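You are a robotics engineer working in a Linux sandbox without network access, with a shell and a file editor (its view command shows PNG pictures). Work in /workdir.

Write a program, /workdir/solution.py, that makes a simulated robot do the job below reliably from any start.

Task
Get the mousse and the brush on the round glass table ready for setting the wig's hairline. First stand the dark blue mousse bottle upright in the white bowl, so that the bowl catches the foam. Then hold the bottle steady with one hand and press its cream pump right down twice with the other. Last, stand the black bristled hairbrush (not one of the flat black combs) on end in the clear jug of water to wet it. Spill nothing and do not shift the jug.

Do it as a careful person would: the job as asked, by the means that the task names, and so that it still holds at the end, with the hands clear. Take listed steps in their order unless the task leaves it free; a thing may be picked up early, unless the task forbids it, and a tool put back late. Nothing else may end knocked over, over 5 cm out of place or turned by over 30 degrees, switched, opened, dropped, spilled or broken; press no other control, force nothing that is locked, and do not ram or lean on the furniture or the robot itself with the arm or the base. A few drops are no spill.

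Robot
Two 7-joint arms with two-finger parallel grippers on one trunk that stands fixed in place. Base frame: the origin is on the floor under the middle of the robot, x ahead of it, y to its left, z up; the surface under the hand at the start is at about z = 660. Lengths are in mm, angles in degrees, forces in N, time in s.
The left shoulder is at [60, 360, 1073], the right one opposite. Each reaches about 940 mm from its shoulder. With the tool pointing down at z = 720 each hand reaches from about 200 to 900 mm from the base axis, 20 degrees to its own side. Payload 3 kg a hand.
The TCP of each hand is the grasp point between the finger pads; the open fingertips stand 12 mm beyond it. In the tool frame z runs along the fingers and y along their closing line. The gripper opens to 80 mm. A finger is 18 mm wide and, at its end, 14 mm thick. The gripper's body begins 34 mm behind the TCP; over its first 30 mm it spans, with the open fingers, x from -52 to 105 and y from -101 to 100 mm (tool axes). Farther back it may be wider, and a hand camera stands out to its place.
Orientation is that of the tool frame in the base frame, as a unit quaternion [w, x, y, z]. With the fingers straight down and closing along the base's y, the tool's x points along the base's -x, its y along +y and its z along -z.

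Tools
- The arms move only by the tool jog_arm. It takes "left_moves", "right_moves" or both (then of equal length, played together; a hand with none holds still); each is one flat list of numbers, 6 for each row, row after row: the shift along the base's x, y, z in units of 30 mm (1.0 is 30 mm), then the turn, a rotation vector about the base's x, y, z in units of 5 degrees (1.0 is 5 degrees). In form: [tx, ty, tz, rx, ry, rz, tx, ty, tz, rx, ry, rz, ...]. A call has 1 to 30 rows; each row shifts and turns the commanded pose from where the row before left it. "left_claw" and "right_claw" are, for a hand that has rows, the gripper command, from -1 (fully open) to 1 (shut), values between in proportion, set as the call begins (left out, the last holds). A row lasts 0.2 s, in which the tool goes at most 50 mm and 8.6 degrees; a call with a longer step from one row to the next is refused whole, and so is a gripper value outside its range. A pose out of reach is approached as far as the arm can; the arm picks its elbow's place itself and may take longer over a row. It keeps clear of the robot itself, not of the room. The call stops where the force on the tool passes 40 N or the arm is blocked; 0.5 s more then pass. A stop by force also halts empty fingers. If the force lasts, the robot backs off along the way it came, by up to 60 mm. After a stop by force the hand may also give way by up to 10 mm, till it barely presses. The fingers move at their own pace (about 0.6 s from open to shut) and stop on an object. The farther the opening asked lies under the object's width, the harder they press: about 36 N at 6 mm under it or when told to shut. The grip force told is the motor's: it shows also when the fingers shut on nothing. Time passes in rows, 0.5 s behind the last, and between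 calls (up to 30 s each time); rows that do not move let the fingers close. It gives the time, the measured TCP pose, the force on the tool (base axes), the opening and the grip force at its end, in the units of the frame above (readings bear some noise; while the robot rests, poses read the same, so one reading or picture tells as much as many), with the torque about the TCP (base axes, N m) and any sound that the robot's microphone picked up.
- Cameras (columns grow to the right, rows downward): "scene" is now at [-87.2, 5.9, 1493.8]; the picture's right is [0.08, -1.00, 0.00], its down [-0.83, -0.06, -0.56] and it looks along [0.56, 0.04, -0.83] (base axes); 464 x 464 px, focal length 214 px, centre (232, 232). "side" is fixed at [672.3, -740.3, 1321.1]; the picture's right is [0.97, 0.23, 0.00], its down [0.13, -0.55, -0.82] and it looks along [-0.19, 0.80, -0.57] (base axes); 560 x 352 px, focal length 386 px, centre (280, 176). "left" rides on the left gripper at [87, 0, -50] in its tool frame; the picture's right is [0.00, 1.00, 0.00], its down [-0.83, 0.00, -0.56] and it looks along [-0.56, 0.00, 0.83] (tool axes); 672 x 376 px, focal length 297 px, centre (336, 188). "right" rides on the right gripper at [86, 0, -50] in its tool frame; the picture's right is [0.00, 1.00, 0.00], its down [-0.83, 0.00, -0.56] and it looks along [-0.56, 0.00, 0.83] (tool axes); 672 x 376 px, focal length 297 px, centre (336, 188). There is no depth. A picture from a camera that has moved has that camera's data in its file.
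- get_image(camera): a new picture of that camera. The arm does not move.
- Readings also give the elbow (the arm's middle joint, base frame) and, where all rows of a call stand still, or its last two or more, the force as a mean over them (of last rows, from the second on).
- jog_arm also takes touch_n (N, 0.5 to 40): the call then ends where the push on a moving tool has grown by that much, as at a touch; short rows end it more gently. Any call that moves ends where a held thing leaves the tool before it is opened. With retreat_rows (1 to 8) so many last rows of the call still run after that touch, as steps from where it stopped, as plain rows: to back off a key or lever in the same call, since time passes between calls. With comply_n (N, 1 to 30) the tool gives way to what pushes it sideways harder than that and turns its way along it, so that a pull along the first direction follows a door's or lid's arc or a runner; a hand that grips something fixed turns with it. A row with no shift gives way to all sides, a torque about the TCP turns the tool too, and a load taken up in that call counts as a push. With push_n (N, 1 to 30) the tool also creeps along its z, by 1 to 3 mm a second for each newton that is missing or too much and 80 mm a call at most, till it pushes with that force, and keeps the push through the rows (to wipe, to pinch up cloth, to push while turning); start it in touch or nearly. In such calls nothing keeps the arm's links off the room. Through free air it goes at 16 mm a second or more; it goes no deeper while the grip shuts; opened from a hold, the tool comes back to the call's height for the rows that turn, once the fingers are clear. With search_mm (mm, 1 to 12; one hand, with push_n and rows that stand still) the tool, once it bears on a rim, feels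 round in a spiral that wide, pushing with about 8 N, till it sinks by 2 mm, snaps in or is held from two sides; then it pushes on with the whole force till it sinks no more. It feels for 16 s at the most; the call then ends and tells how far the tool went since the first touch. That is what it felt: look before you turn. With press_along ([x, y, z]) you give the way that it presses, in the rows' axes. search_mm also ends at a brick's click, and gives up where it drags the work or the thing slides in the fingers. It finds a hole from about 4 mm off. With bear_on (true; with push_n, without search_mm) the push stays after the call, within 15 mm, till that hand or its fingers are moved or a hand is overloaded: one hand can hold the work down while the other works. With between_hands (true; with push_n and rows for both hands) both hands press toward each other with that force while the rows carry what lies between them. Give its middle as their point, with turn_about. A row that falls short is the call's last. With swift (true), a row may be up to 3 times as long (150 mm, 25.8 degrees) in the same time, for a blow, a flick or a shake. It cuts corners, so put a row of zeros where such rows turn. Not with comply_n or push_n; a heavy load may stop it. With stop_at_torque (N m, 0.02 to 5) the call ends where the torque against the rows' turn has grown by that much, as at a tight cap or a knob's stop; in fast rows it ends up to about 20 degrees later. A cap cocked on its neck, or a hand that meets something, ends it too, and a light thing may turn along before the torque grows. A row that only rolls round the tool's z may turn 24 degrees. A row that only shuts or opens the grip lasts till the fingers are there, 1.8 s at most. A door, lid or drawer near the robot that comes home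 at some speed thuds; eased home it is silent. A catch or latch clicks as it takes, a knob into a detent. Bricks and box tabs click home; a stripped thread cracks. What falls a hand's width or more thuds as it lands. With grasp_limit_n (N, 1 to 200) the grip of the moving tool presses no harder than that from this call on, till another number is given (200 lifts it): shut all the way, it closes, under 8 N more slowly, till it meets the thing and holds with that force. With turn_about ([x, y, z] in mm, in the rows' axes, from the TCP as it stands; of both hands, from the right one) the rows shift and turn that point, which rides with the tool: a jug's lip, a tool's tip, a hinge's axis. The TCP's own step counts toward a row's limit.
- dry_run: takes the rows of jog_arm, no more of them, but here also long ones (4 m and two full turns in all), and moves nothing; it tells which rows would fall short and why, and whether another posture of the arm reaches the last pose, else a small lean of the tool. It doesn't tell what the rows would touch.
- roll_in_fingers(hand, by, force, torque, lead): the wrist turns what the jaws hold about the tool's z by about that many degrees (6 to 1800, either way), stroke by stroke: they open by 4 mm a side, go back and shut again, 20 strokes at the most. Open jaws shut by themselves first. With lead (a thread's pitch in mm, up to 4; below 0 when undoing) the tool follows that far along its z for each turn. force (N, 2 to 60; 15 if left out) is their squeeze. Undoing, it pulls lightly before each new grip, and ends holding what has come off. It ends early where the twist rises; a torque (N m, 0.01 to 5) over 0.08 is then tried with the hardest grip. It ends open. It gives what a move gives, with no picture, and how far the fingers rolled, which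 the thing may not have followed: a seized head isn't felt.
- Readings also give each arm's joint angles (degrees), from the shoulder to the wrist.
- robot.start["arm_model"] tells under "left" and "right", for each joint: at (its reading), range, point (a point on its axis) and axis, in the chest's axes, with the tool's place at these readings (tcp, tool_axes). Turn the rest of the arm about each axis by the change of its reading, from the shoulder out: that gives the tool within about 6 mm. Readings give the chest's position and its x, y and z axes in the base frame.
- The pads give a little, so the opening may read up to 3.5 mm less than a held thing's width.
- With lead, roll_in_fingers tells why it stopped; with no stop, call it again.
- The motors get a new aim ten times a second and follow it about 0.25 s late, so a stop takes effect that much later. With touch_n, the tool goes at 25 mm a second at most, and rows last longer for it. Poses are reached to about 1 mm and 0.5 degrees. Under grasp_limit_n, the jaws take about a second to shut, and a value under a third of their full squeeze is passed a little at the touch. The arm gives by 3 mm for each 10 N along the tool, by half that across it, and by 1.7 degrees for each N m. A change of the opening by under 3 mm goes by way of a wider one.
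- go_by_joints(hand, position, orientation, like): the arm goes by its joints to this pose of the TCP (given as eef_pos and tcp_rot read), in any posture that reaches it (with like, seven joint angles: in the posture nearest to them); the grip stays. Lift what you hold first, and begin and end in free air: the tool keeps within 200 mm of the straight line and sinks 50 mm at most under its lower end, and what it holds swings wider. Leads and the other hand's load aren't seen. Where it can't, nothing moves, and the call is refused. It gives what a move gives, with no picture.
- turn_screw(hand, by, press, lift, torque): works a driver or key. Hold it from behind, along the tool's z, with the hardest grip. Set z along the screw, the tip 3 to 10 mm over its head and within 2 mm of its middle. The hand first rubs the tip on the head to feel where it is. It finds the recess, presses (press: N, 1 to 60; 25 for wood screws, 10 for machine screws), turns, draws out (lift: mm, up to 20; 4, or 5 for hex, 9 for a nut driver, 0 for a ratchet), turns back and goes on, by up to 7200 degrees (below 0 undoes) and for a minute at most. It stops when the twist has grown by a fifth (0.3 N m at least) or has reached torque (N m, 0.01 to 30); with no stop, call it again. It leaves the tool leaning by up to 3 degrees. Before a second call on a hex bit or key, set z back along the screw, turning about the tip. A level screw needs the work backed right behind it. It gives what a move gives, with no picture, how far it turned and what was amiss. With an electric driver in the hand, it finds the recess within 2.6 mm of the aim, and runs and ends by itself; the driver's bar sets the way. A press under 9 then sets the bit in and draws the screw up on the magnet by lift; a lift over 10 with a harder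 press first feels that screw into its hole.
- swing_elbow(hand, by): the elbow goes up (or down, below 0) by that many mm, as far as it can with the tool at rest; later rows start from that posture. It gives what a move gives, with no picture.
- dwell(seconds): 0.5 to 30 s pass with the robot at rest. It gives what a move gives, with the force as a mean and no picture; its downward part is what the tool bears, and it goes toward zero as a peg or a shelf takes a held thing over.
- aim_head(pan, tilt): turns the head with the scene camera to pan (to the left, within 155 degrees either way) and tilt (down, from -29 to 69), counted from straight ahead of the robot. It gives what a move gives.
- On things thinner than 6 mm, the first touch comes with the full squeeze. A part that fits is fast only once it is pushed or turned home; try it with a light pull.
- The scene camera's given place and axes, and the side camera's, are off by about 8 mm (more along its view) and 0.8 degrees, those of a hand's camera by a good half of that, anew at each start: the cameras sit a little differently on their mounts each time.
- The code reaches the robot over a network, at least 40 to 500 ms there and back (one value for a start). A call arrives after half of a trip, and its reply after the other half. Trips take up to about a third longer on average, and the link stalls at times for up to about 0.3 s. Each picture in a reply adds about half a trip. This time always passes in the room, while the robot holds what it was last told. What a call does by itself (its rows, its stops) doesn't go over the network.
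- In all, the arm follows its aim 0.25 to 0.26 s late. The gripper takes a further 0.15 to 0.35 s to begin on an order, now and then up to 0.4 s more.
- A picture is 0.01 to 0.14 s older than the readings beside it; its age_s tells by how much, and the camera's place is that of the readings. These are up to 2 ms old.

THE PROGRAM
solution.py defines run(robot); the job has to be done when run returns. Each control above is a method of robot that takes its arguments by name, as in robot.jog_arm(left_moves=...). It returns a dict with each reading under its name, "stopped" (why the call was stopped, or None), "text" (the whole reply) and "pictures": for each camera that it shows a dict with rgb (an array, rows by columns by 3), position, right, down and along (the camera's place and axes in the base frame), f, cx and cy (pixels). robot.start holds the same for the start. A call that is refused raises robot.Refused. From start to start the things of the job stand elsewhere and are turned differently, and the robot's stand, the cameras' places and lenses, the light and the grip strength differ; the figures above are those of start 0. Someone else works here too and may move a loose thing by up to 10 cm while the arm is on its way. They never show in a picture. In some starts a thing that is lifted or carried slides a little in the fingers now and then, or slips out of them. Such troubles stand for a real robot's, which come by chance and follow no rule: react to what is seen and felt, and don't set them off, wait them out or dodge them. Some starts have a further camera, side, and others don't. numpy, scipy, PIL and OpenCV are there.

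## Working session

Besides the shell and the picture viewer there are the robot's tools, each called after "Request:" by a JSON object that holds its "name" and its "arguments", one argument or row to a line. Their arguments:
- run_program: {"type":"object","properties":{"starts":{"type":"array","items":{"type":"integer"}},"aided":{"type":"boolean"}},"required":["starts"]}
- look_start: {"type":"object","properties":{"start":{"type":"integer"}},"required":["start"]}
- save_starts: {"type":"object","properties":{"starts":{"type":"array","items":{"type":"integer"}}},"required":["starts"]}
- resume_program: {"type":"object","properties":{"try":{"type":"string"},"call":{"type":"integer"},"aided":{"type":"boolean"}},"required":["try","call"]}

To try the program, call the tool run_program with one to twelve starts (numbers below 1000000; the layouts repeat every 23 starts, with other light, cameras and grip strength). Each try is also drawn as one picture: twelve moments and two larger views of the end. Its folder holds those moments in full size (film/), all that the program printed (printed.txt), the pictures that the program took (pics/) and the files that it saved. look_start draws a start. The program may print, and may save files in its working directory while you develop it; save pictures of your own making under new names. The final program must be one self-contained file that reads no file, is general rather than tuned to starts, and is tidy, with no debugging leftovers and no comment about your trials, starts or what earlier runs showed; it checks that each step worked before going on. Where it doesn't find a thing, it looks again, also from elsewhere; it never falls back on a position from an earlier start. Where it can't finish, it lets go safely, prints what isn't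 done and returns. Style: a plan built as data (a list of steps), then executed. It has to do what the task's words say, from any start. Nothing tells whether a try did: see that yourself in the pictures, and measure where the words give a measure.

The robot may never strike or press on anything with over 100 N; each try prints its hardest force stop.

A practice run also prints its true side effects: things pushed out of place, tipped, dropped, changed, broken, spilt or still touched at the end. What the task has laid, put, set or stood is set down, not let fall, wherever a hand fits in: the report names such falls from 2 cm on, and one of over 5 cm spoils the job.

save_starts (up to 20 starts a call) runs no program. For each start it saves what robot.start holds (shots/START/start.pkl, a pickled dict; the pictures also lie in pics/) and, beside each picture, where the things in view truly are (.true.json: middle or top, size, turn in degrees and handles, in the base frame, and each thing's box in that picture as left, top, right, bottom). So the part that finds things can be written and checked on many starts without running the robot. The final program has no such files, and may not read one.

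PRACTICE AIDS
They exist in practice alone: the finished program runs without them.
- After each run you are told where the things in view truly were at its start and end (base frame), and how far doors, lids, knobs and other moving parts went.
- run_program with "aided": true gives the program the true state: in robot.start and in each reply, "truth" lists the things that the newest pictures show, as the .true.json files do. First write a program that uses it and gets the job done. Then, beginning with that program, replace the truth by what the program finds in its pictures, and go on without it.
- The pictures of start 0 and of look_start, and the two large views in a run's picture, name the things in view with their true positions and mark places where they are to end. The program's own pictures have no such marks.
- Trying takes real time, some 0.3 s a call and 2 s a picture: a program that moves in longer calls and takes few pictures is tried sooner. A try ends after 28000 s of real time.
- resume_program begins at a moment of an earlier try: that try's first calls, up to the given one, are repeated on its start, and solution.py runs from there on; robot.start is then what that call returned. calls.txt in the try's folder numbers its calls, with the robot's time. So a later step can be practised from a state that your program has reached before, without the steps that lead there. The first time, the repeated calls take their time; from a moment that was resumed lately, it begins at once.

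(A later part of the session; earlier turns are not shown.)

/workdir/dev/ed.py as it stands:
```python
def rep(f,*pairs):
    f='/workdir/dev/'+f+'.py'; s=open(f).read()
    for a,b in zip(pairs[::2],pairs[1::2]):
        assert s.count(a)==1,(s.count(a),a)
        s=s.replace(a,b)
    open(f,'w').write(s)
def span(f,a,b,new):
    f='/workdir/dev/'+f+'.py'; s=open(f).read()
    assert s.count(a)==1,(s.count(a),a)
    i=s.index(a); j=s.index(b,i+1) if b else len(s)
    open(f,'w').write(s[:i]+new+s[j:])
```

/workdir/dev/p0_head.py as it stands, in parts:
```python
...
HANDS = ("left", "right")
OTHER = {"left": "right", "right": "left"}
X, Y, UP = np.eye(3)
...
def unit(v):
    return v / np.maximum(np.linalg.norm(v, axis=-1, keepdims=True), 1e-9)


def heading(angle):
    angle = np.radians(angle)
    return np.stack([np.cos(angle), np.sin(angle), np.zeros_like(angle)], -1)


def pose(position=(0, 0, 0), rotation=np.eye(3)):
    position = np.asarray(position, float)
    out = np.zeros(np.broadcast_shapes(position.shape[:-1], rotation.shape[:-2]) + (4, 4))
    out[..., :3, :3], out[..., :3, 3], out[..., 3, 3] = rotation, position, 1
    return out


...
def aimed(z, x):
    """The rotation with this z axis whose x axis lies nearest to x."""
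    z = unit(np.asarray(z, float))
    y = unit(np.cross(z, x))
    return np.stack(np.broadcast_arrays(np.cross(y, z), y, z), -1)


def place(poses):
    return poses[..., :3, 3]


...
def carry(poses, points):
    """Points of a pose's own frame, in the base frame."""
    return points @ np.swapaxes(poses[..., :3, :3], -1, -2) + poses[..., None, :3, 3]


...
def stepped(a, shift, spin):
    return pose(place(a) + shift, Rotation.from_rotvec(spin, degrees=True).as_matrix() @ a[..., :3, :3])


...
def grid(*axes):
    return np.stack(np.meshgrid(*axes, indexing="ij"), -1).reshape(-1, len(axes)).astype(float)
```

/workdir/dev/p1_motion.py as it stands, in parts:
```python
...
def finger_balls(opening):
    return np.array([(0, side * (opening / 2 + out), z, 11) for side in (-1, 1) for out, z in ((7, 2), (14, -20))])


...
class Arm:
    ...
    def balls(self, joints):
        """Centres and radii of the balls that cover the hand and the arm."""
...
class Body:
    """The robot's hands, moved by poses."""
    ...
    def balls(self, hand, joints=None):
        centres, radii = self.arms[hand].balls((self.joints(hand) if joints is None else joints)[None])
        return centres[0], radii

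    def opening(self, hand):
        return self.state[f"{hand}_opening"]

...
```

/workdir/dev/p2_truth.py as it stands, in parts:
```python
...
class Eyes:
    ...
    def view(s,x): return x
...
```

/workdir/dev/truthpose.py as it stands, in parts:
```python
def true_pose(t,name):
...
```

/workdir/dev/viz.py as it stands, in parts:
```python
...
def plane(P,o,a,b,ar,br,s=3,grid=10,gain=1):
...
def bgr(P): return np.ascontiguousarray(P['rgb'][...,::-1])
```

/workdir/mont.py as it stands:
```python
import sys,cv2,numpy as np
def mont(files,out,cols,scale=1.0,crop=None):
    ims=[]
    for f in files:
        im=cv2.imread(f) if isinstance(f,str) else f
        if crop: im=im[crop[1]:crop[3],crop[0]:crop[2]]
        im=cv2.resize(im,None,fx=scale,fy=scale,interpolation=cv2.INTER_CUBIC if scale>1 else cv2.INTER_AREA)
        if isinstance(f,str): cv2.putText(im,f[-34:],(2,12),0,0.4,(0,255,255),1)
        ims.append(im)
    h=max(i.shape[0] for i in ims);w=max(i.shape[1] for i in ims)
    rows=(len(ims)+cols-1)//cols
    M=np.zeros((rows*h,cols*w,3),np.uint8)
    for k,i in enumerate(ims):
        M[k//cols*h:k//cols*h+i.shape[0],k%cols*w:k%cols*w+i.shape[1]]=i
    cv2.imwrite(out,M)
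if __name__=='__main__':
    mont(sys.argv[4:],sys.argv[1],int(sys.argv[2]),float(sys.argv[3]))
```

```bash
cd /workdir && cat > lg.sh <<'E'
#!/bin/sh
grep -v ' pic ' /workdir/runs/$1/log.txt | sed 's/ q \[[^]]*\]//; s/(.like.*)//; s/jog_a //; s/stopped in row/ST/; s/the force on the tool changed.*/touch/; s/; the commanded.*is now[a-z ]*//' | cut -c1-${2:-200}
E
chmod +x lg.sh; for s in 4 10 13; do echo == $s; ./lg.sh 015_start$s | grep -B4 SETBACK | grep -v SETBACK; done; echo == 3;  ./lg.sh 015_start3 | grep -B4 "SETBACK st"; ./lg.sh 015_start3 | tail -23 | head -12; echo == 8; tail -9 runs/015_start8/log.txt | cut -c1-260
```

```text
== 4
94 l 110.2 [649.8, -99.7, 682.4] F [0.3, 0.8, -0.2] op 80.0 0.0   
95 l 111.3 [650.0, -99.8, 682.2] F [-0.4, -0.1, 1.1] op 80.0 0.1  ST 3 (left hand): touch
96 l 112.0 [651.4, -98.7, 684.6] F [0.7, 1.6, -1.1] op 80.0 0.1   
97 l 113.6 [651.3, -98.7, 684.4] F [-0.8, 0.6, -0.3] op 0.1 18.3   
== 10
94 l 133.2 [600.4, -99.8, 682.6] F [-0.1, -0.1, 0.6] op 80.0 0.0   
95 l 134.5 [601.3, -100.1, 682.4] F [-0.2, -0.3, -0.4] op 80.0 0.2  ST 2 (left hand): touch
96 l 135.5 [600.5, -99.1, 683.7] F [-0.6, 0.6, 0.3] op 80.0 0.1   
97 l 137.3 [600.6, -99.2, 683.8] F [-0.4, 0.7, 0.1] op 0.0 23.3   
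--
128 r 182.8 [613.2, -138.4, 674.4] F [0.4, -0.1, -0.5] op 21.9 29.9   
129 r 184.4 [612.9, -138.6, 704.3] F [0.0, -0.6, -0.3] op 21.9 29.7   
130 r 188.4 [613.6, -138.7, 982.5] F [-0.3, -0.3, 0.4] op 21.9 29.7   
131 r 191.6 [594.0, 158.1, 983.9] F [-0.2, 1.5, -0.9] op 0.0 23.2  ST 12 (right hand): the held thing left the tool['heard: thud, thud']
--
160 l 237.1 [737.9, 15.6, 703.6] F [-0.2, 0.3, 0.3] op 39.3 29.5   
161 l 238.1 [738.2, 15.6, 706.0] F [0.4, -0.6, -1.3] op 39.3 29.8   
162 l 242.5 [538.1, -69.9, 702.7] F [0.5, 0.3, -1.0] op 39.9 0.0   
163 l 243.7 [538.0, -70.1, 700.7] F [0.8, 0.0, 0.2] op 0.2 23.9  ST 1 (left hand): the held thing left the tool
== 13
98 r 122.2 [650.9, -150.5, 673.6] F [0.9, 0.5, 0.0] op 79.6 0.1   
99 r 123.8 [650.6, -149.9, 673.7] F [-0.2, 0.1, 0.4] op 39.3 38.6   
100 r 125.2 [651.1, -149.9, 703.1] F [0.5, -1.1, 0.1] op 40.2 0.0   
101 r 126.4 [652.9, -150.2, 733.4] F [0.4, -1.2, 2.6] op 0.3 21.4  ST 3 (right hand): the held thing left the tool
--
129 r 164.8 [652.6, -141.3, 673.5] F [-0.3, 0.3, -0.2] op 79.8 0.1   
130 r 166.8 [652.5, -141.4, 673.4] F [-0.1, 0.1, 1.0] op 39.2 39.1   
131 r 168.3 [652.1, -142.0, 703.1] F [-0.3, 0.5, -0.7] op 39.2 39.0   
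132 r 170.4 [654.5, -141.2, 825.6] F [0.3, 0.1, 0.1] op 0.0 26.0  ST 4 (right hand): the held thing left the tool
--
161 r 213.8 [669.7, -123.6, 673.9] F [0.6, -0.4, -0.1] op 39.5 39.2   
162 r 215.3 [668.3, -122.8, 703.2] F [0.4, -0.8, -1.0] op 39.5 38.8   
163 r 216.1 [668.4, -122.8, 703.1] F [0.2, 0.4, -0.8] op 39.5 39.0   
164 r 218.4 [490.9, -84.1, 702.6] F [-1.3, 0.5, 0.3] op 0.0 20.0  ST 8 (right hand): the held thing left the tool
== 3
219 l 282.6 [646.1, 81.1, 673.5] F [0.9, 1.0, -1.3] op 49.6 0.1  ST 9 (left hand): touch
220 l 283.4 [646.2, 81.2, 675.5] F [0.3, -0.3, -0.2] op 49.6 0.1   
221 l 285.1 [646.0, 81.3, 675.2] F [0.1, 0.2, 0.1] op 39.4 29.9   
222 l 286.5 [645.1, 81.5, 704.5] F [0.2, 0.9, -0.9] op 39.4 29.9   
223 l 291.0 [645.8, 80.5, 981.0] F [0.2, 0.1, -0.1] op 39.5 30.3   
224 l 293.1 [567.0, 247.9, 983.1] F [1.2, 0.6, 0.0] op 39.3 29.6   
227 l 294.3 [567.1, 247.2, 976.0] F [0.3, 0.4, -0.2] op 39.3 29.9   
230 l 296.0 [566.8, 248.5, 917.6] F [-0.1, 0.1, -0.2] op 39.3 30.2   
233 l 297.8 [567.4, 247.7, 861.0] F [-0.4, 0.1, -0.9] op 39.3 29.7   
234 l 299.5 [567.4, 248.3, 853.4] F [1.4, 0.5, 0.5] op 39.3 30.2  ST 6 (left hand): touch
237 l 301.1 [567.4, 248.3, 853.4] F [-0.7, 0.9, 0.2] op 60.4 0.1   
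238 l 302.9 [550.1, 313.0, 871.6] F [-0.4, 0.0, 0.1] op 60.4 0.1   
== 8
69 jog_a r 78.5 [387.8, 14.7, 989.2] F [1.7, 0.3, -0.2] op 0.2 26.5 q [26, 26, 18, 96, 11, 103, 23]   
70 jog_a l 79.7 [344.5, -1.0, 766.9] F [-0.2, -0.1, -0.5] op 80.0 0.0 q [67, 47, 6, 113, -62, 91, -15]   
71 jog_a l 81.4 [298.9, -48.1, 784.1] F [0.6, -0.6, -0.4] op 80.0 0.0 q [71, 48, 9, 106, -57, 97, -17]   
72 jog_a l 83.2 [298.7, -50.0, 992.5] F [0.7, -0.6, 1.0] op 80.0 0.1 q [70, 22, 12, 115, -56, 107, -32]   
REFUSED go_by_joints it found no way there; nothing moved {'hand': 'right', 'position': [468.63, -426.99, 1049.52], 'orientation': [-0.14, -0.06, 0.91, 0.39], 'like': [-22.13, -0.2, -2.47, 124.52, 30.69, 94.86, -40.36]}
REFUSED go_by_joints it found no way there; nothing moved {'hand': 'right', 'position': [489.25, -205.95, 1020.14], 'orientation': [-0.36, -0.11, 0.91, 0.19], 'like': [2.02, 13.35, 7.72, 110.56, 21.21, 99.29, -8.44]}
REFUSED go_by_joints it found no way there; nothing moved {'hand': 'right', 'position': [453.91, -90.85, 1004.9], 'orientation': [-0.41, -0.14, 0.9, 0.06], 'like': [14.11, 20.12, 12.8, 103.58, 16.48, 101.5, 7.5]}
REFUSED go_by_joints it found no way there; nothing moved {'hand': 'right', 'position': [424.48, -36.18, 997.4], 'orientation': [-0.42, -0.15, 0.9, -0.01], 'like': [20.19, 23.49, 15.29, 100.09, 14.13, 102.61, 15.46]}
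SETBACK it found no way there; nothing moved
```

```bash
cd /workdir && cat > dev/data.py <<'E'
import sys; sys.path.insert(0,'/workdir/dev')
from viz import *
import os,time
for f in ['p0_head','p1_motion','truthpose']: exec(open(f'/workdir/dev/{f}.py').read())
np.set_printoptions(suppress=True,precision=1,linewidth=200)
def files(run): return sorted(glob.glob(f'/workdir/runs/{run}/p[0-9]*.pkl'),key=lambda f:int(os.path.basename(f)[1:].split('_')[0]))
def load(f):
    P=pickle.load(open(f,'rb')); P['rgb']=cv2.imdecode(P['png'],1); P['file']=f; return P
def toolof(P,h=None):
    h=h or P['cam']; s=P['state']; return pose(s[h+'_eef_pos'],Rotation.from_quat(np.roll(s[h+'_tcp_rot'],-1)).as_matrix())
RUNS=['011_start0','012_start1','012_start2','012_start6']+[f'015_start{k}' for k in (3,4,5,7,8,9,10,11,12,13)]
E
python3 - <<'E'
exec(open('/workdir/dev/data.py').read())
ims=[]
for r in ('015_start3','015_start9'):
  for k in (0,5):
    P=load(files(r)[k]); T=toolof(P)
    im=bgr(P)
    a=cv2.resize(np.hstack([im[245:376,100:250],im[245:376,420:570]]),None,fx=2.2,fy=2.2,interpolation=cv2.INTER_CUBIC)
    o=carry(T,np.array([[9.,0,0]]))[0]
    b=np.hstack([plane(P,o,T[:3,1],T[:3,2],(-80,-30),(-28,20),s=6),plane(P,o,T[:3,1],T[:3,2],(30,80),(-28,20),s=6)])
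    ims.append(np.hstack([a[:288],b[:288]]))
mont(ims,'v/m.png',1)
E
```

```text
(no output)
```

View /workdir/v/m.png

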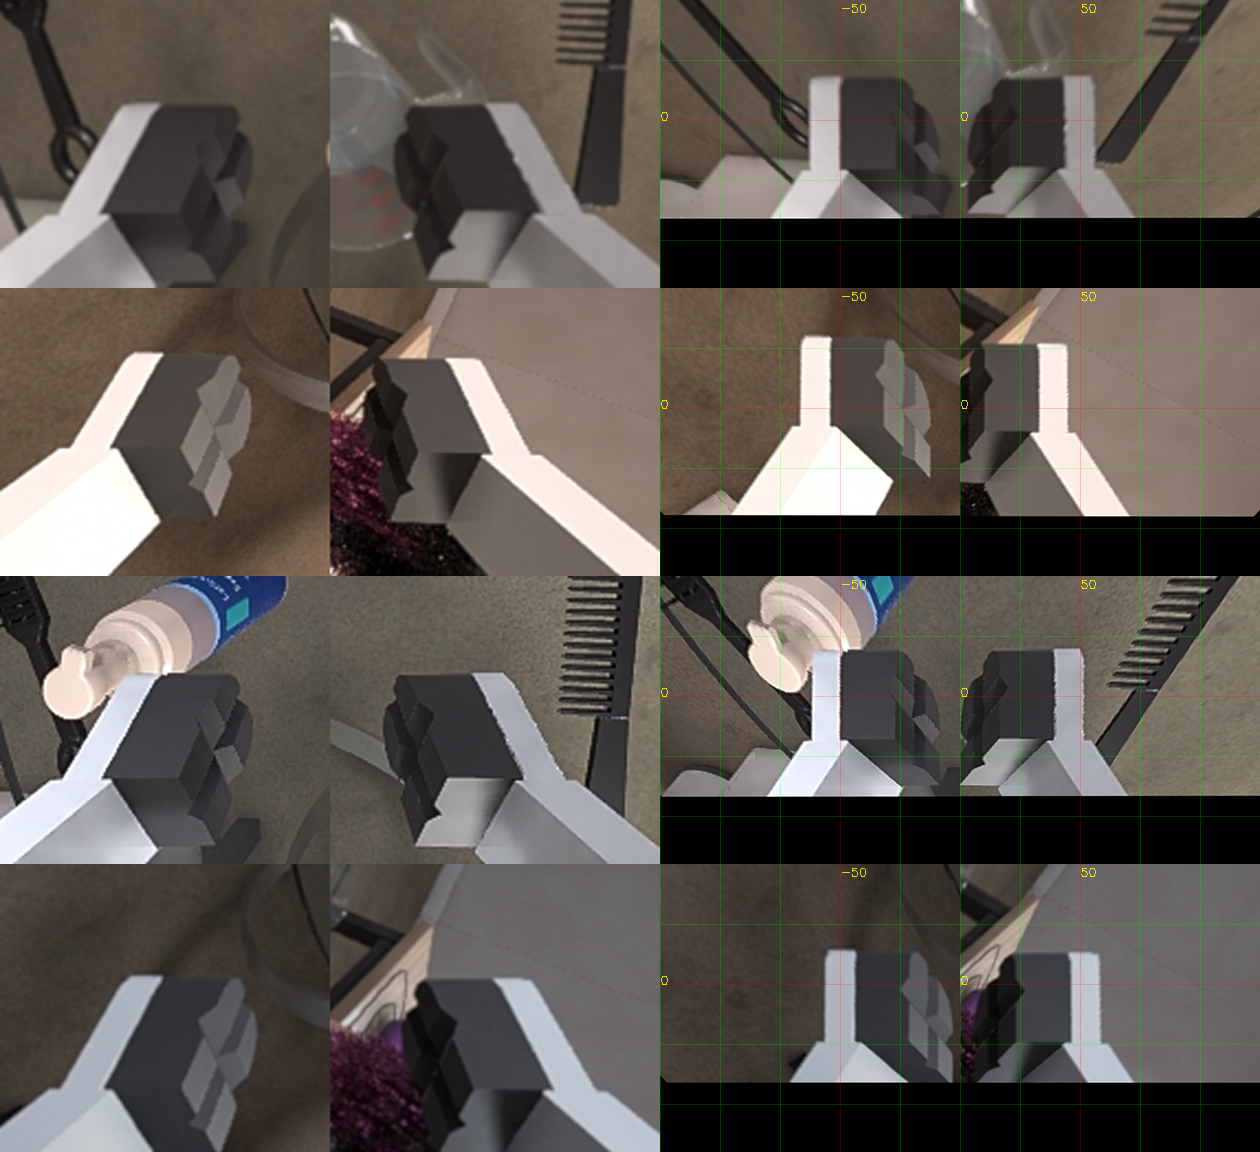

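```bash
cd /workdir && cat > dev/p2a_match.py <<'E'
# ---------------------------------------------------------------- matching shapes to pictures

# A shape is an array of marks. Each row holds a point, the outline's direction there, the way the
# surface faces (zero: seen from all sides), a sideways offset for silhouettes, a cue and a weight.
# STEP is an outline that is brighter on its left, LINE one of either polarity; the rest are colours.
STEP, LINE, LIGHT, BLUE, YELLOW = range(5)


def marks(points, cue, weight, along=UP, facing=0 * UP, swell=0.0):
    points = np.atleast_2d(np.asarray(points, float))
    columns = (points, along, facing, np.reshape(swell, (-1, 1)), [cue, weight / len(points)])
    return np.hstack([np.broadcast_to(column, (len(points), np.shape(column)[-1])) for column in columns])


def ring(radius, z, cue, weight, count=24, outward=0):
    spokes = heading(np.arange(count) * 360 / count)
    return marks(radius * spokes + z * UP, cue, weight, np.cross(UP, spokes), outward * spokes)


def stroke(start, end, cue, weight, count=6):
    points = np.linspace(start, end, count)
    return marks(points, cue, weight, unit(points[-1] - points[0]))


def flanks(radius, low, high, cue, weight, count=5):
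    """The two sides of a round body, as seen from wherever the camera is."""
    points, side = np.linspace(low * UP, high * UP, count), np.repeat([1, -1], count)
    return marks(np.r_[points, points], cue, weight, side[:, None] * UP, swell=radius)


def mirrored(*parts):
    """A flat shape made whole from its half at positive y."""
    half = np.vstack(parts)
    return np.r_[half, half * (1, -1, 1, -1, 1, -1, 1, -1, 1, 1, 1, 1)]


def blur(image, sigma):
    return cv2.GaussianBlur(image, (0, 0), sigma)


class View:
    """A picture with its camera's pose, and a mask of the parts that the robot does not cover."""

    def __init__(self, picture, camera):
        self.camera, self.focal = camera, picture["f"]
        self.centre = np.array([picture["cx"], picture["cy"]], np.float32) - 0.5
        self.tones = np.log(picture["rgb"].astype(np.float32) + 12)
        self.open = np.ones(self.tones.shape[:2], np.float32)
        self.cached = (None, None)

    def pixels(self, local):
        """Where points of the camera's frame fall in the picture."""
        return self.centre + self.focal * local[..., :2] / np.maximum(local[..., 2:], 1e-3)

    def project(self, points):
        return self.pixels(carry(np.linalg.inv(self.camera), points))

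    def cover(self, corners):
        cv2.fillConvexPoly(self.open, cv2.convexHull(self.project(corners).astype(np.int32)), 0)

    def cover_balls(self, centres, radii, within):
        for local, radius in zip(carry(np.linalg.inv(self.camera), centres), radii):
            if radius < local[2] and np.linalg.norm(local) < within:
                cv2.circle(self.open, self.pixels(local).astype(int).tolist(), int(self.focal * radius / local[2]), 0, -1)

    def cues(self, zoom, slack):
        """Maps of outlines and colours for things shown at zoom px per mm, spread over slack mm."""
        if self.cached[0] != (zoom, slack):
            fine = max(0.8, 0.5 * zoom)
            red, green, blue = np.moveaxis(blur(self.tones, fine), 2, 0)
            grey = (red + green + blue) / 3
            dy, dx = np.gradient(grey * fine)
            dx, dy = np.array([dx, dy]) / np.sqrt(dx ** 2 + dy ** 2 + 0.035 ** 2)
            edges = blur(np.dstack([dx, dy, dx ** 2 - dy ** 2, 2 * dx * dy]), slack * zoom)
            edges = np.tanh(edges * np.float32(1.5 * np.hypot(1, 0.7 * slack * zoom / fine)))
            around = cv2.resize(cv2.medianBlur((40 * grey[::4, ::4]).astype(np.uint8), 61), grey.shape[::-1])
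            colours = [np.tanh((grey - around.astype(np.float32) / 40) / 0.5),
                       np.clip((blue - red - 0.25) / 0.35, 0, 1),
                       np.clip((green - blue - np.abs(red - green) - 0.2) / 0.2, 0, 1)]
            self.cached = (zoom, slack), (edges, np.dstack([blur(np.dstack(colours), slack * zoom), self.open]))
        return self.cached[1]

    def read(self, shape, poses, slack):
        """For each pose and mark: how well the picture bears the mark out, and whether it is in sight."""
        local = (np.linalg.inv(self.camera) @ poses).astype(np.float32)
        shape, spin = shape.astype(np.float32), local[:, :3, :3].transpose(0, 2, 1)
        points, along, facing = carry(local, shape[:, :3]), shape[:, 3:6] @ spin, shape[:, 6:9] @ spin
        round_ = shape[:, 9] != 0
        points[:, round_] += shape[round_, 9:10] * unit(np.cross(points[:, round_], along[:, round_]))
        spots = self.pixels(points)
        tx, ty = np.moveaxis(unit(self.pixels(points + along) - spots), 2, 0)
        zoom = 1.5 ** np.round(np.log(self.focal / np.median(np.linalg.norm(points[::20], axis=2))) / np.log(1.5))
        edges, colours = (np.moveaxis(cv2.remap(maps, spots.clip(-9, 9999), None, cv2.INTER_LINEAR), 2, 0)
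                          for maps in self.cues(float(zoom), slack))
        step = edges[0] * ty - edges[1] * tx
        line = edges[2] * (ty ** 2 - tx ** 2) - 2 * edges[3] * tx * ty
        in_sight = colours[3] * ((facing * points).sum(2) <= 0)
        return np.choose(shape[:, 10].astype(int), [step, line, *colours[:3]]), in_sight


def match(shape, poses, views, slack):
    """How well the shape fits the pictures in each pose, 1 at best."""
    scores, weights = [], shape[:, 11]
    for chunk in np.array_split(poses, len(poses) // 2000 + 1):
        readings = [view.read(shape, chunk, slack) for view in views]
        seen = sum(in_sight for _, in_sight in readings) + 0.3
        scores.append(sum(value * in_sight for value, in_sight in readings) @ weights / (seen @ np.abs(weights)))
    return np.concatenate(scores)


def shortlist(shape, poses, views, count, slack=3.0):
    return poses[np.argsort(-match(shape, poses, views, slack))[:count]]


def refine(shape, start, views, freedom, pivot=0.0):
    """The best fit near a pose and its score; freedom spreads the shifts and turns about a point on z."""
    noise, best = np.random.default_rng(0), start
    for slack, spreads in ((2.0, (1, 0.7, 0.5, 0.35)), (0.6, (0.35, 0.25, 0.17, 0.12, 0.08, 0.05))):
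        for spread in spreads:
            steps = np.r_[np.zeros((1, 6)), spread * np.array(freedom) * noise.normal(size=(120, 6))]
            poses = best @ stepped(pose(pivot * UP), steps[:, :3], steps[:, 3:]) @ pose(-pivot * UP)
            scores = match(shape, poses, views, slack)
            best = poses[scores.argmax()]
    return best, scores.max()


E
cat >> dev/data.py <<'E'
exec(open('/workdir/dev/p2a_match.py').read())
def camof(P): return pose(P['position'],np.array([P['right'],P['down'],P['along']]).T)
E
cat > /tmp/c1.py <<'E'
exec(open('/workdir/dev/data.py').read())
FINGERS=mirrored(stroke((9,49.2,11),(9,49.2,-3),STEP,1),stroke((9,54,-3),(9,54,11),STEP,1),stroke((9,53,12),(9,50,12),STEP,1,3),stroke((9,61.5,-12.3),(9,56,-4.2),STEP,1))
def calib(Ps):
    vs=[View(P,np.linalg.inv(toolof(P))@camof(P)) for P in Ps]
    a=np.arange(-14,15,2)
    c=shortlist(FINGERS,pose(grid(a,a,a)),vs,1,1.0)
    return refine(FINGERS,c[0],vs,(1.5,1,1.5,0,0,0))
O=[]
for r in RUNS:
    F=files(r); o=r
    for h in (0,1):
        t=time.time(); T,s=calib([load(f) for f in F[h:6:2]]); O.append(place(T)); o+=f' {place(T)} {s:.2f}'
        o+=f' {place(calib([load(F[h])])[0])-place(T)} |'
    print(o,round(time.time()-t,1))
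print(np.mean(O,0),np.std(O,0))
E
OMP_NUM_THREADS=1 python3 /tmp/c1.py
```

```text
011_start0 [ 4.9 -0.6  4. ] 0.90 [ 0.1  0.1 -0.2] | [-2.8  3.   1.5] 0.78 [-0.3 -0.3 -0.3] | 0.4
012_start1 [ 4.2 -1.8  3.9] 0.89 [-0.3  0.5  0. ] | [-4.8 -1.1  4.9] 0.90 [-0.1  0.4  0.2] | 0.4
012_start2 [ 1.3  0.3 -3.4] 0.91 [-0.  -0.3  0.4] | [ 6.1  2.6 -5.2] 0.88 [-0.1 -0.2 -0.3] | 0.4
012_start6 [  8.7   4.2 -19. ] 0.91 [ 0.2  0.  -0.2] | [-5.3  2.9  1.2] 0.86 [ 0.4  0.2 -0.5] | 0.4
015_start3 [-0.8 -1.4 -4. ] 0.92 [0.1 0.  0. ] | [-2.9 -4.6  1.7] 0.83 [ 0.4  0.3 -0.8] | 0.4
015_start4 [ 2.7 -6.6 -2.2] 0.92 [-0.1  0.   0.5] | [ 0.1 -3.3  0.8] 0.86 [-0.7 -0.1  0.9] | 0.4
015_start5 [ 5. -1.  2.] 0.91 [-0.   0.1 -0.5] | [ 0.1 -0.6  4.4] 0.83 [-0.  -0.2 -0.6] | 0.5
015_start7 [-6.6 -2.3 -0.4] 0.83 [-0.3  0.1 -0.2] | [-1.3 -0.1 -8.9] 0.88 [0.  0.1 0.5] | 0.4
015_start8 [-3.7 -0.5  6.3] 0.90 [-0.1 -0.2  0.3] | [ 3.   2.2 -2.4] 0.85 [-0.4 -0.2  0.1] | 0.4
015_start9 [-2.1 -2.4 -3. ] 0.84 [ 0.1  0.2 -0.1] | [-1.4  0.5 -5.9] 0.89 [-0.4 -0.   0.5] | 0.4
015_start10 [ 2.  -0.6 -4.1] 0.92 [-0.  -0.2 -0.1] | [ 0.3  6.4 -8.9] 0.92 [-0.1 -0.   0.2] | 0.4
015_start11 [-4.  -3.4 -1. ] 0.92 [-0.1  0.1  0.3] | [-2.9 -0.4  3.5] 0.87 [ 0.5 -0.  -0.6] | 0.4
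015_start12 [-8.4  2.5  5.8] 0.82 [-0.6  0.2 -0.2] | [-0.6  4.6 -3. ] 0.91 [-0.1 -0.3  0.1] | 0.4
015_start13 [-3.4 -1.3  5. ] 0.84 [-0.3 -0.2 -0.1] | [-5.   2.4  3.3] 0.87 [ 0.4  0.  -0.7] | 0.4
[-0.6 -0.  -0.8] [4.  2.9 5.5]
```

```bash
cd /workdir/dev && python3 - <<'E'
from ed import *
rep('p2a_match','''and a mask of the parts that the robot does not cover."""''','''and for each pixel the depth from which the robot hides things."""''',
'self.open = np.ones(self.tones.shape[:2], np.float32)','self.clear = np.full(self.tones.shape[:2], 2000, np.float32)',
'slack * zoom), self.open])','slack * zoom), self.clear])',
'in_sight = colours[3] * ((facing * points).sum(2) <= 0)','in_sight = (np.abs(points[..., 2]) < colours[3]) & ((facing * points).sum(2) <= 0)')
span('p2a_match','    def cover(self','    def cues','''    def cover(self, corners):
        depth = carry(np.linalg.inv(self.camera), corners)[:, 2].min()
        cv2.fillConvexPoly(self.clear, cv2.convexHull(self.project(corners).astype(np.int32)), depth)

    def cover_balls(self, centres, radii):
        local = carry(np.linalg.inv(self.camera), centres)
        for ball in np.argsort(-local[:, 2]):
            depth, spot = local[ball, 2], self.pixels(local[ball]).astype(int).tolist()
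            if depth > radii[ball]:
                cv2.circle(self.clear, spot, int(self.focal * radii[ball] / depth), depth, -1)

''')
E
cat > p2c_eyes.py <<'E'
FINGER_EDGES = mirrored(stroke((9, 49.2, 11), (9, 49.2, -3), STEP, 1), stroke((9, 54, -3), (9, 54, 11), STEP, 1),
                        stroke((9, 53, 12), (9, 50, 12), STEP, 1), stroke((9, 61.5, -12.3), (9, 56, -4.2), STEP, 1))
FINGER_PARTS = [grid((-10, 10), (-1, 15.5), (-6, 13.5)),
                np.r_[grid((-11, 11), (0, 17), (-2,)), grid((-13, 13), (15, 40), (-34,))]]


def reported_camera(picture):
    return pose(picture["position"], np.array([picture["right"], picture["down"], picture["along"]]).T)


class Eyes:
    """Finds things with the cameras on the two hands."""

    def __init__(self, body):
        self.body, self.mount_error = body, {}

    def look(self, hands=HANDS):
        return [self.view(hand, self.body.robot.get_image(camera=hand)["pictures"][hand]) for hand in hands]

    def view(self, hand, picture):
        tool, other = self.body.tool(hand), OTHER[hand]
        mount = np.linalg.inv(tool) @ reported_camera(picture)
        if self.body.opening(hand) > 79 and self.mount_error.get(hand, (None, 0))[1] < 0.75:
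            self.calibrate(hand, View(picture, mount))
        view = View(picture, tool @ np.linalg.inv(self.mount_error[hand][0]) @ mount)
        fingers, (centres, radii) = finger_balls(self.body.opening(other)), self.body.balls(other)
        view.cover_balls(np.r_[centres, carry(self.body.tool(other), fingers[:, :3])], np.r_[radii, fingers[:, 3]])
        for part, side in product(FINGER_PARTS, (-1, 1)):
            view.cover(carry(tool, (part + self.body.opening(hand) / 2 * Y) * (1, side, 1)))
        return view

    def calibrate(self, hand, view):
        """Measure how far a camera sits from its reported place, by the open fingers that it sees."""
        shifts = grid(np.arange(-14, 15, 2), np.arange(-14, 15, 2), np.arange(-30, 31, 3)) @ view.camera[:3, :3].T
        start = shortlist(FINGER_EDGES, pose(shifts), [view], 1, slack=1.0)[0]
        fit = refine(FINGER_EDGES, start, [view], (1.5, 1, 1.5, 0, 0, 0))
        self.mount_error[hand] = max(fit, self.mount_error.get(hand, fit), key=lambda fit: fit[1])
E
cat >> data.py <<'E'
for f in ('p2b_shapes','p2c_eyes'):
    if os.path.exists(f'/workdir/dev/{f}.py'): exec(open(f'/workdir/dev/{f}.py').read())
class Rb: pass
class Run:
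    def __init__(s,name):
        r=Rb(); r.start=pickle.load(open(f'/workdir/runs/{name}/start.pkl','rb')); s.body=Body(r); s.eyes=Eyes(s.body); s.F=files(name); s.name=name
        s.tags=[os.path.basename(f)[:-4].split('_',2)[2] for f in s.F]
        s.views(0,1)
    def view(s,k):
        P=load(s.F[k]); s.body.state=P['state']; v=s.eyes.view(P['cam'],P); v.P=P; v.truth=P['truth']; return v
    def views(s,*ks): return [s.view(k) for k in ks]
def draw(v,shapes,im=None):
    im=bgr(v.P).copy() if im is None else im
    for shape,T in shapes:
        L_=np.linalg.inv(v.camera)@T; p=carry(L_,shape[:,:3]); a=shape[:,3:6]@L_[:3,:3].T; n=shape[:,6:9]@L_[:3,:3].T
        p=p+shape[:,9:10]*unit(np.cross(p,a))
        for q,c,ok in zip(v.pixels(p),shape[:,10],(n*p).sum(1)<=0):
            if ok and np.abs(q).max()<2000: cv2.circle(im,(int(q[0]*4),int(q[1]*4)),3,[(0,255,0),(0,0,255),(255,0,255),(255,255,0),(255,0,0)][int(c)],-1,cv2.LINE_AA,2)
    return im
def rect(v,T,a,b,ar,br,s=3,o=(0,0,0)):
    A=np.arange(ar[0],ar[1],1/s);B=np.arange(br[1],br[0],-1/s)
    Xs=np.array(o,float)+A[None,:,None]*np.array(a,float)+B[:,None,None]*np.array(b,float)
    uv=v.project(carry(T,Xs.reshape(-1,3))).reshape(len(B),len(A),2).astype(np.float32)
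    return cv2.remap(bgr(v.P),uv,None,cv2.INTER_CUBIC)
def lines(im,ar,br,s,g=10):
    h=im.copy()
    for x in range(int(np.ceil(ar[0]/g))*g,int(ar[1]),g):
        cv2.line(h,(int((x-ar[0])*s),0),(int((x-ar[0])*s),9999),(0,255,0) if x%50 else (0,0,255))
        if x%50==0: cv2.putText(im,str(x),(int((x-ar[0])*s),12),0,.4,(0,255,255))
    for y in range(int(np.ceil(br[0]/g))*g,int(br[1]),g):
        cv2.line(h,(0,int((br[1]-y)*s)),(9999,int((br[1]-y)*s)),(0,255,0) if y%50 else (0,0,255))
        if y%50==0: cv2.putText(im,str(y),(0,int((br[1]-y)*s)),0,.4,(0,255,255))
    return cv2.addWeighted(im,.78,h,.22,0)
E
cat > /tmp/c2.py <<'E'
exec(open('/workdir/dev/data.py').read())
S=3; out=[]
spec={'jug':(60,125),'bowl':(75,70),'bottle':(35,185),'wax stick':(35,115)}
acc={n:0 for n in spec}; cnt={n:0 for n in spec}
for r in RUNS[:12]:
    R=Run(r); vs=R.views(*range(6))
    for n,(rm,zm) in spec.items():
        T=true_pose(vs[-1].truth,n)
        g=grid(np.arange(zm,-6,-1),np.arange(1,rm+1))
        sp=heading(np.arange(0,360,24))
        for v in vs:
            a=[];c=[]
            rr=[v.read(marks(g[:,1:]*s_+g[:,:1]*UP,LINE,1,np.cross(UP,s_)),T[None],.6) for s_ in sp]
            ff=[v.read(marks(g[:,:1]*UP,LINE,1,sd*UP,swell=g[:,1]),T[None],.6) for sd in (1,-1)]
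            acc[n]=acc[n]+np.array([sum(x*y for x,y in q).reshape(-1,rm) for q in (rr,ff)]); cnt[n]=cnt[n]+np.array([sum(y*1. for x,y in q).reshape(-1,rm) for q in (rr,ff)])
from scipy.ndimage import maximum_filter
for n,(rm,zm) in spec.items():
    M=acc[n]/cnt[n]
    pk=np.argwhere((maximum_filter(M[0],5)==M[0])&(M[0]>.15)); print(n,[(int(j+1),int(zm-i),round(float(M[0][i,j]),2)) for i,j in pk])
    print('  flank',[(int(zm-i),int(M[1][i].argmax()+1),round(float(M[1][i].max()),1)) for i in range(0,zm,7)])
    for m in M:
        im=cv2.cvtColor(cv2.resize(np.clip(60+m*220,0,255).astype(np.uint8),None,fx=S,fy=S),8); im=lines(im,(.5,rm),(-5,zm+.5),S)
        out.append(np.pad(im,((191*S-im.shape[0],0),(0,4),(0,0))))
cv2.imwrite('v/m.png',np.hstack(out))
E
cd ..; time OMP_NUM_THREADS=1 python3 /tmp/c2.py
```

```text
jug [(47, 113, 0.23), (41, 53, 0.22), (40, 1, 0.28)]
  flank [(125, 46, 0.1), (118, 10, 0.1), (111, 46, 0.2), (104, 46, 0.2), (97, 45, 0.2), (90, 45, 0.2), (83, 45, 0.2), (76, 47, 0.3), (69, 45, 0.3), (62, 45, 0.3), (55, 44, 0.4), (48, 44, 0.4), (41, 43, 0.4), (34, 43, 0.4), (27, 41, 0.4), (20, 42, 0.5), (13, 42, 0.5), (6, 40, 0.5)]
bowl [(65, 56, 0.72), (45, 33, 0.25), (46, 29, 0.25), (30, 25, 0.2), (47, 8, 0.37)]
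  flank [(70, 62, 0.3), (63, 64, 0.4), (56, 65, 0.5), (49, 67, 0.6), (42, 67, 0.5), (35, 67, 0.4), (28, 68, 0.4), (21, 68, 0.3), (14, 67, 0.3), (7, 48, 0.3)]
bottle [(12, 171, 0.44), (14, 140, 0.25), (24, 131, 0.36), (25, 116, 0.3), (25, 89, 0.34), (25, 50, 0.17), (24, 6, 0.34)]
  flank [(185, 34, 0.0), (178, 22, 0.0), (171, 12, 0.3), (164, 12, 0.3), (157, 12, 0.3), (150, 9, 0.3), (143, 10, 0.3), (136, 22, 0.5), (129, 24, 0.5), (122, 24, 0.6), (115, 24, 0.6), (108, 25, 0.5), (101, 25, 0.5), (94, 25, 0.5), (87, 25, 0.4), (80, 25, 0.4), (73, 25, 0.4), (66, 24, 0.5), (59, 24, 0.6), (52, 24, 0.6), (45, 24, 0.6), (38, 23, 0.5), (31, 23, 0.5), (24, 23, 0.5), (17, 24, 0.5), (10, 24, 0.5), (3, 22, 0.5)]
wax stick [(19, 104, 0.4), (24, 91, 0.31), (24, 85, 0.32), (23, 2, 0.31)]
  flank [(115, 20, 0.1), (108, 21, 0.3), (101, 21, 0.6), (94, 22, 0.6), (87, 22, 0.6), (80, 23, 0.6), (73, 24, 0.5), (66, 23, 0.5), (59, 23, 0.6), (52, 22, 0.6), (45, 22, 0.5), (38, 23, 0.6), (31, 22, 0.5), (24, 23, 0.6), (17, 23, 0.6), (10, 23, 0.6), (3, 23, 0.6)]
real	0m11.014s
user	0m10.854s
sys	0m0.224s
```

View /workdir/v/m.png

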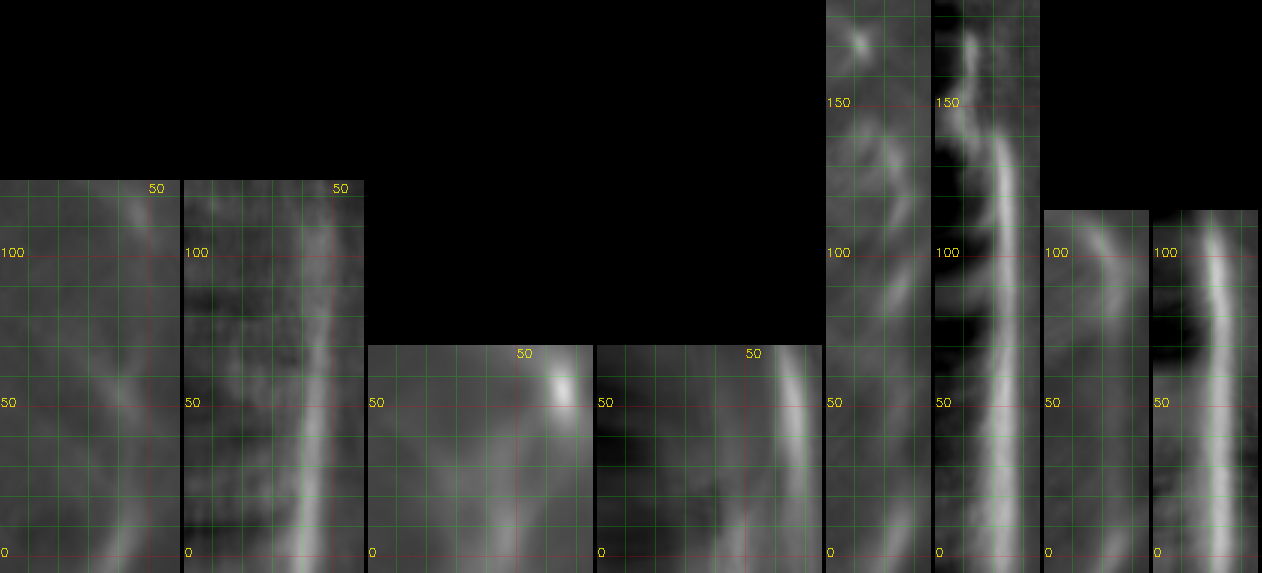

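```bash
cd /workdir && cat > /tmp/c3.py <<'E'
exec(open('/workdir/dev/data.py').read())
R=Run('015_start9'); print(list(enumerate(R.tags))[6:56:2])
ims=[]
for k in (30,31,40,41,42,43):
    v=R.view(k); T=true_pose(v.truth,'brush')
    if np.linalg.norm(place(v.camera)-place(T))>420: continue
    ims.append(lines(np.clip(rect(v,T,Y,UP,(-35,35),(-10,265))*1.6,0,255).astype(np.uint8),(-35,35),(-10,265),3))
for k,n,w in ((20,'bottle',35),(21,'bottle',35),(44,'jug',60),(45,'jug',60)):
    v=R.view(k); T=true_pose(v.truth,n); d=place(T)-place(v.camera)
    if np.linalg.norm(d[:2])<170: continue
    T=pose(place(T),aimed(UP,d))
    ims.append(lines(np.clip(rect(v,T,Y,UP,(-w,w),(-40,235))*1.3,0,255).astype(np.uint8),(-w,w),(-40,235),3))
cv2.imwrite('v/m.png',np.hstack(ims))
vs=R.views(*range(6)); T=true_pose(vs[-1].truth,'table'); print(place(T))
mont([lines(rect(v,T,-Y,X,(-560,560),(-560,560),s=.4),(-560,560),(-560,560),.4,100) for v in vs],'v/m2.png',3)
E
python3 /tmp/c3.py
```

```text
[(6, 'stand_bottle-approach'), (8, 'stand_bottle-approach'), (10, 'stand_bottle'), (12, 'stand_bottle-set_into'), (14, 'stand_bottle-set_into'), (16, 'stand_bottle-set_into'), (18, 'stand_bottle-set_into'), (20, 'stand_bottle'), (22, 'steady_bottle'), (24, 'leave_bottle-survey'), (26, 'leave_bottle-survey'), (28, 'leave_bottle-survey'), (30, 'pick_brush-approach'), (32, 'pick_brush-approach'), (34, 'stand_brush-survey'), (36, 'stand_brush-survey'), (38, 'stand_brush-survey'), (40, 'pick_brush-approach'), (42, 'pick_brush-approach'), (44, 'stand_brush-set_into'), (46, 'stand_brush-set_into'), (48, 'stand_brush-set_into'), (50, 'stand_brush-set_into'), (52, 'stand_brush'), (54, '<module>-survey')]
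[650. 200. 660.]
```

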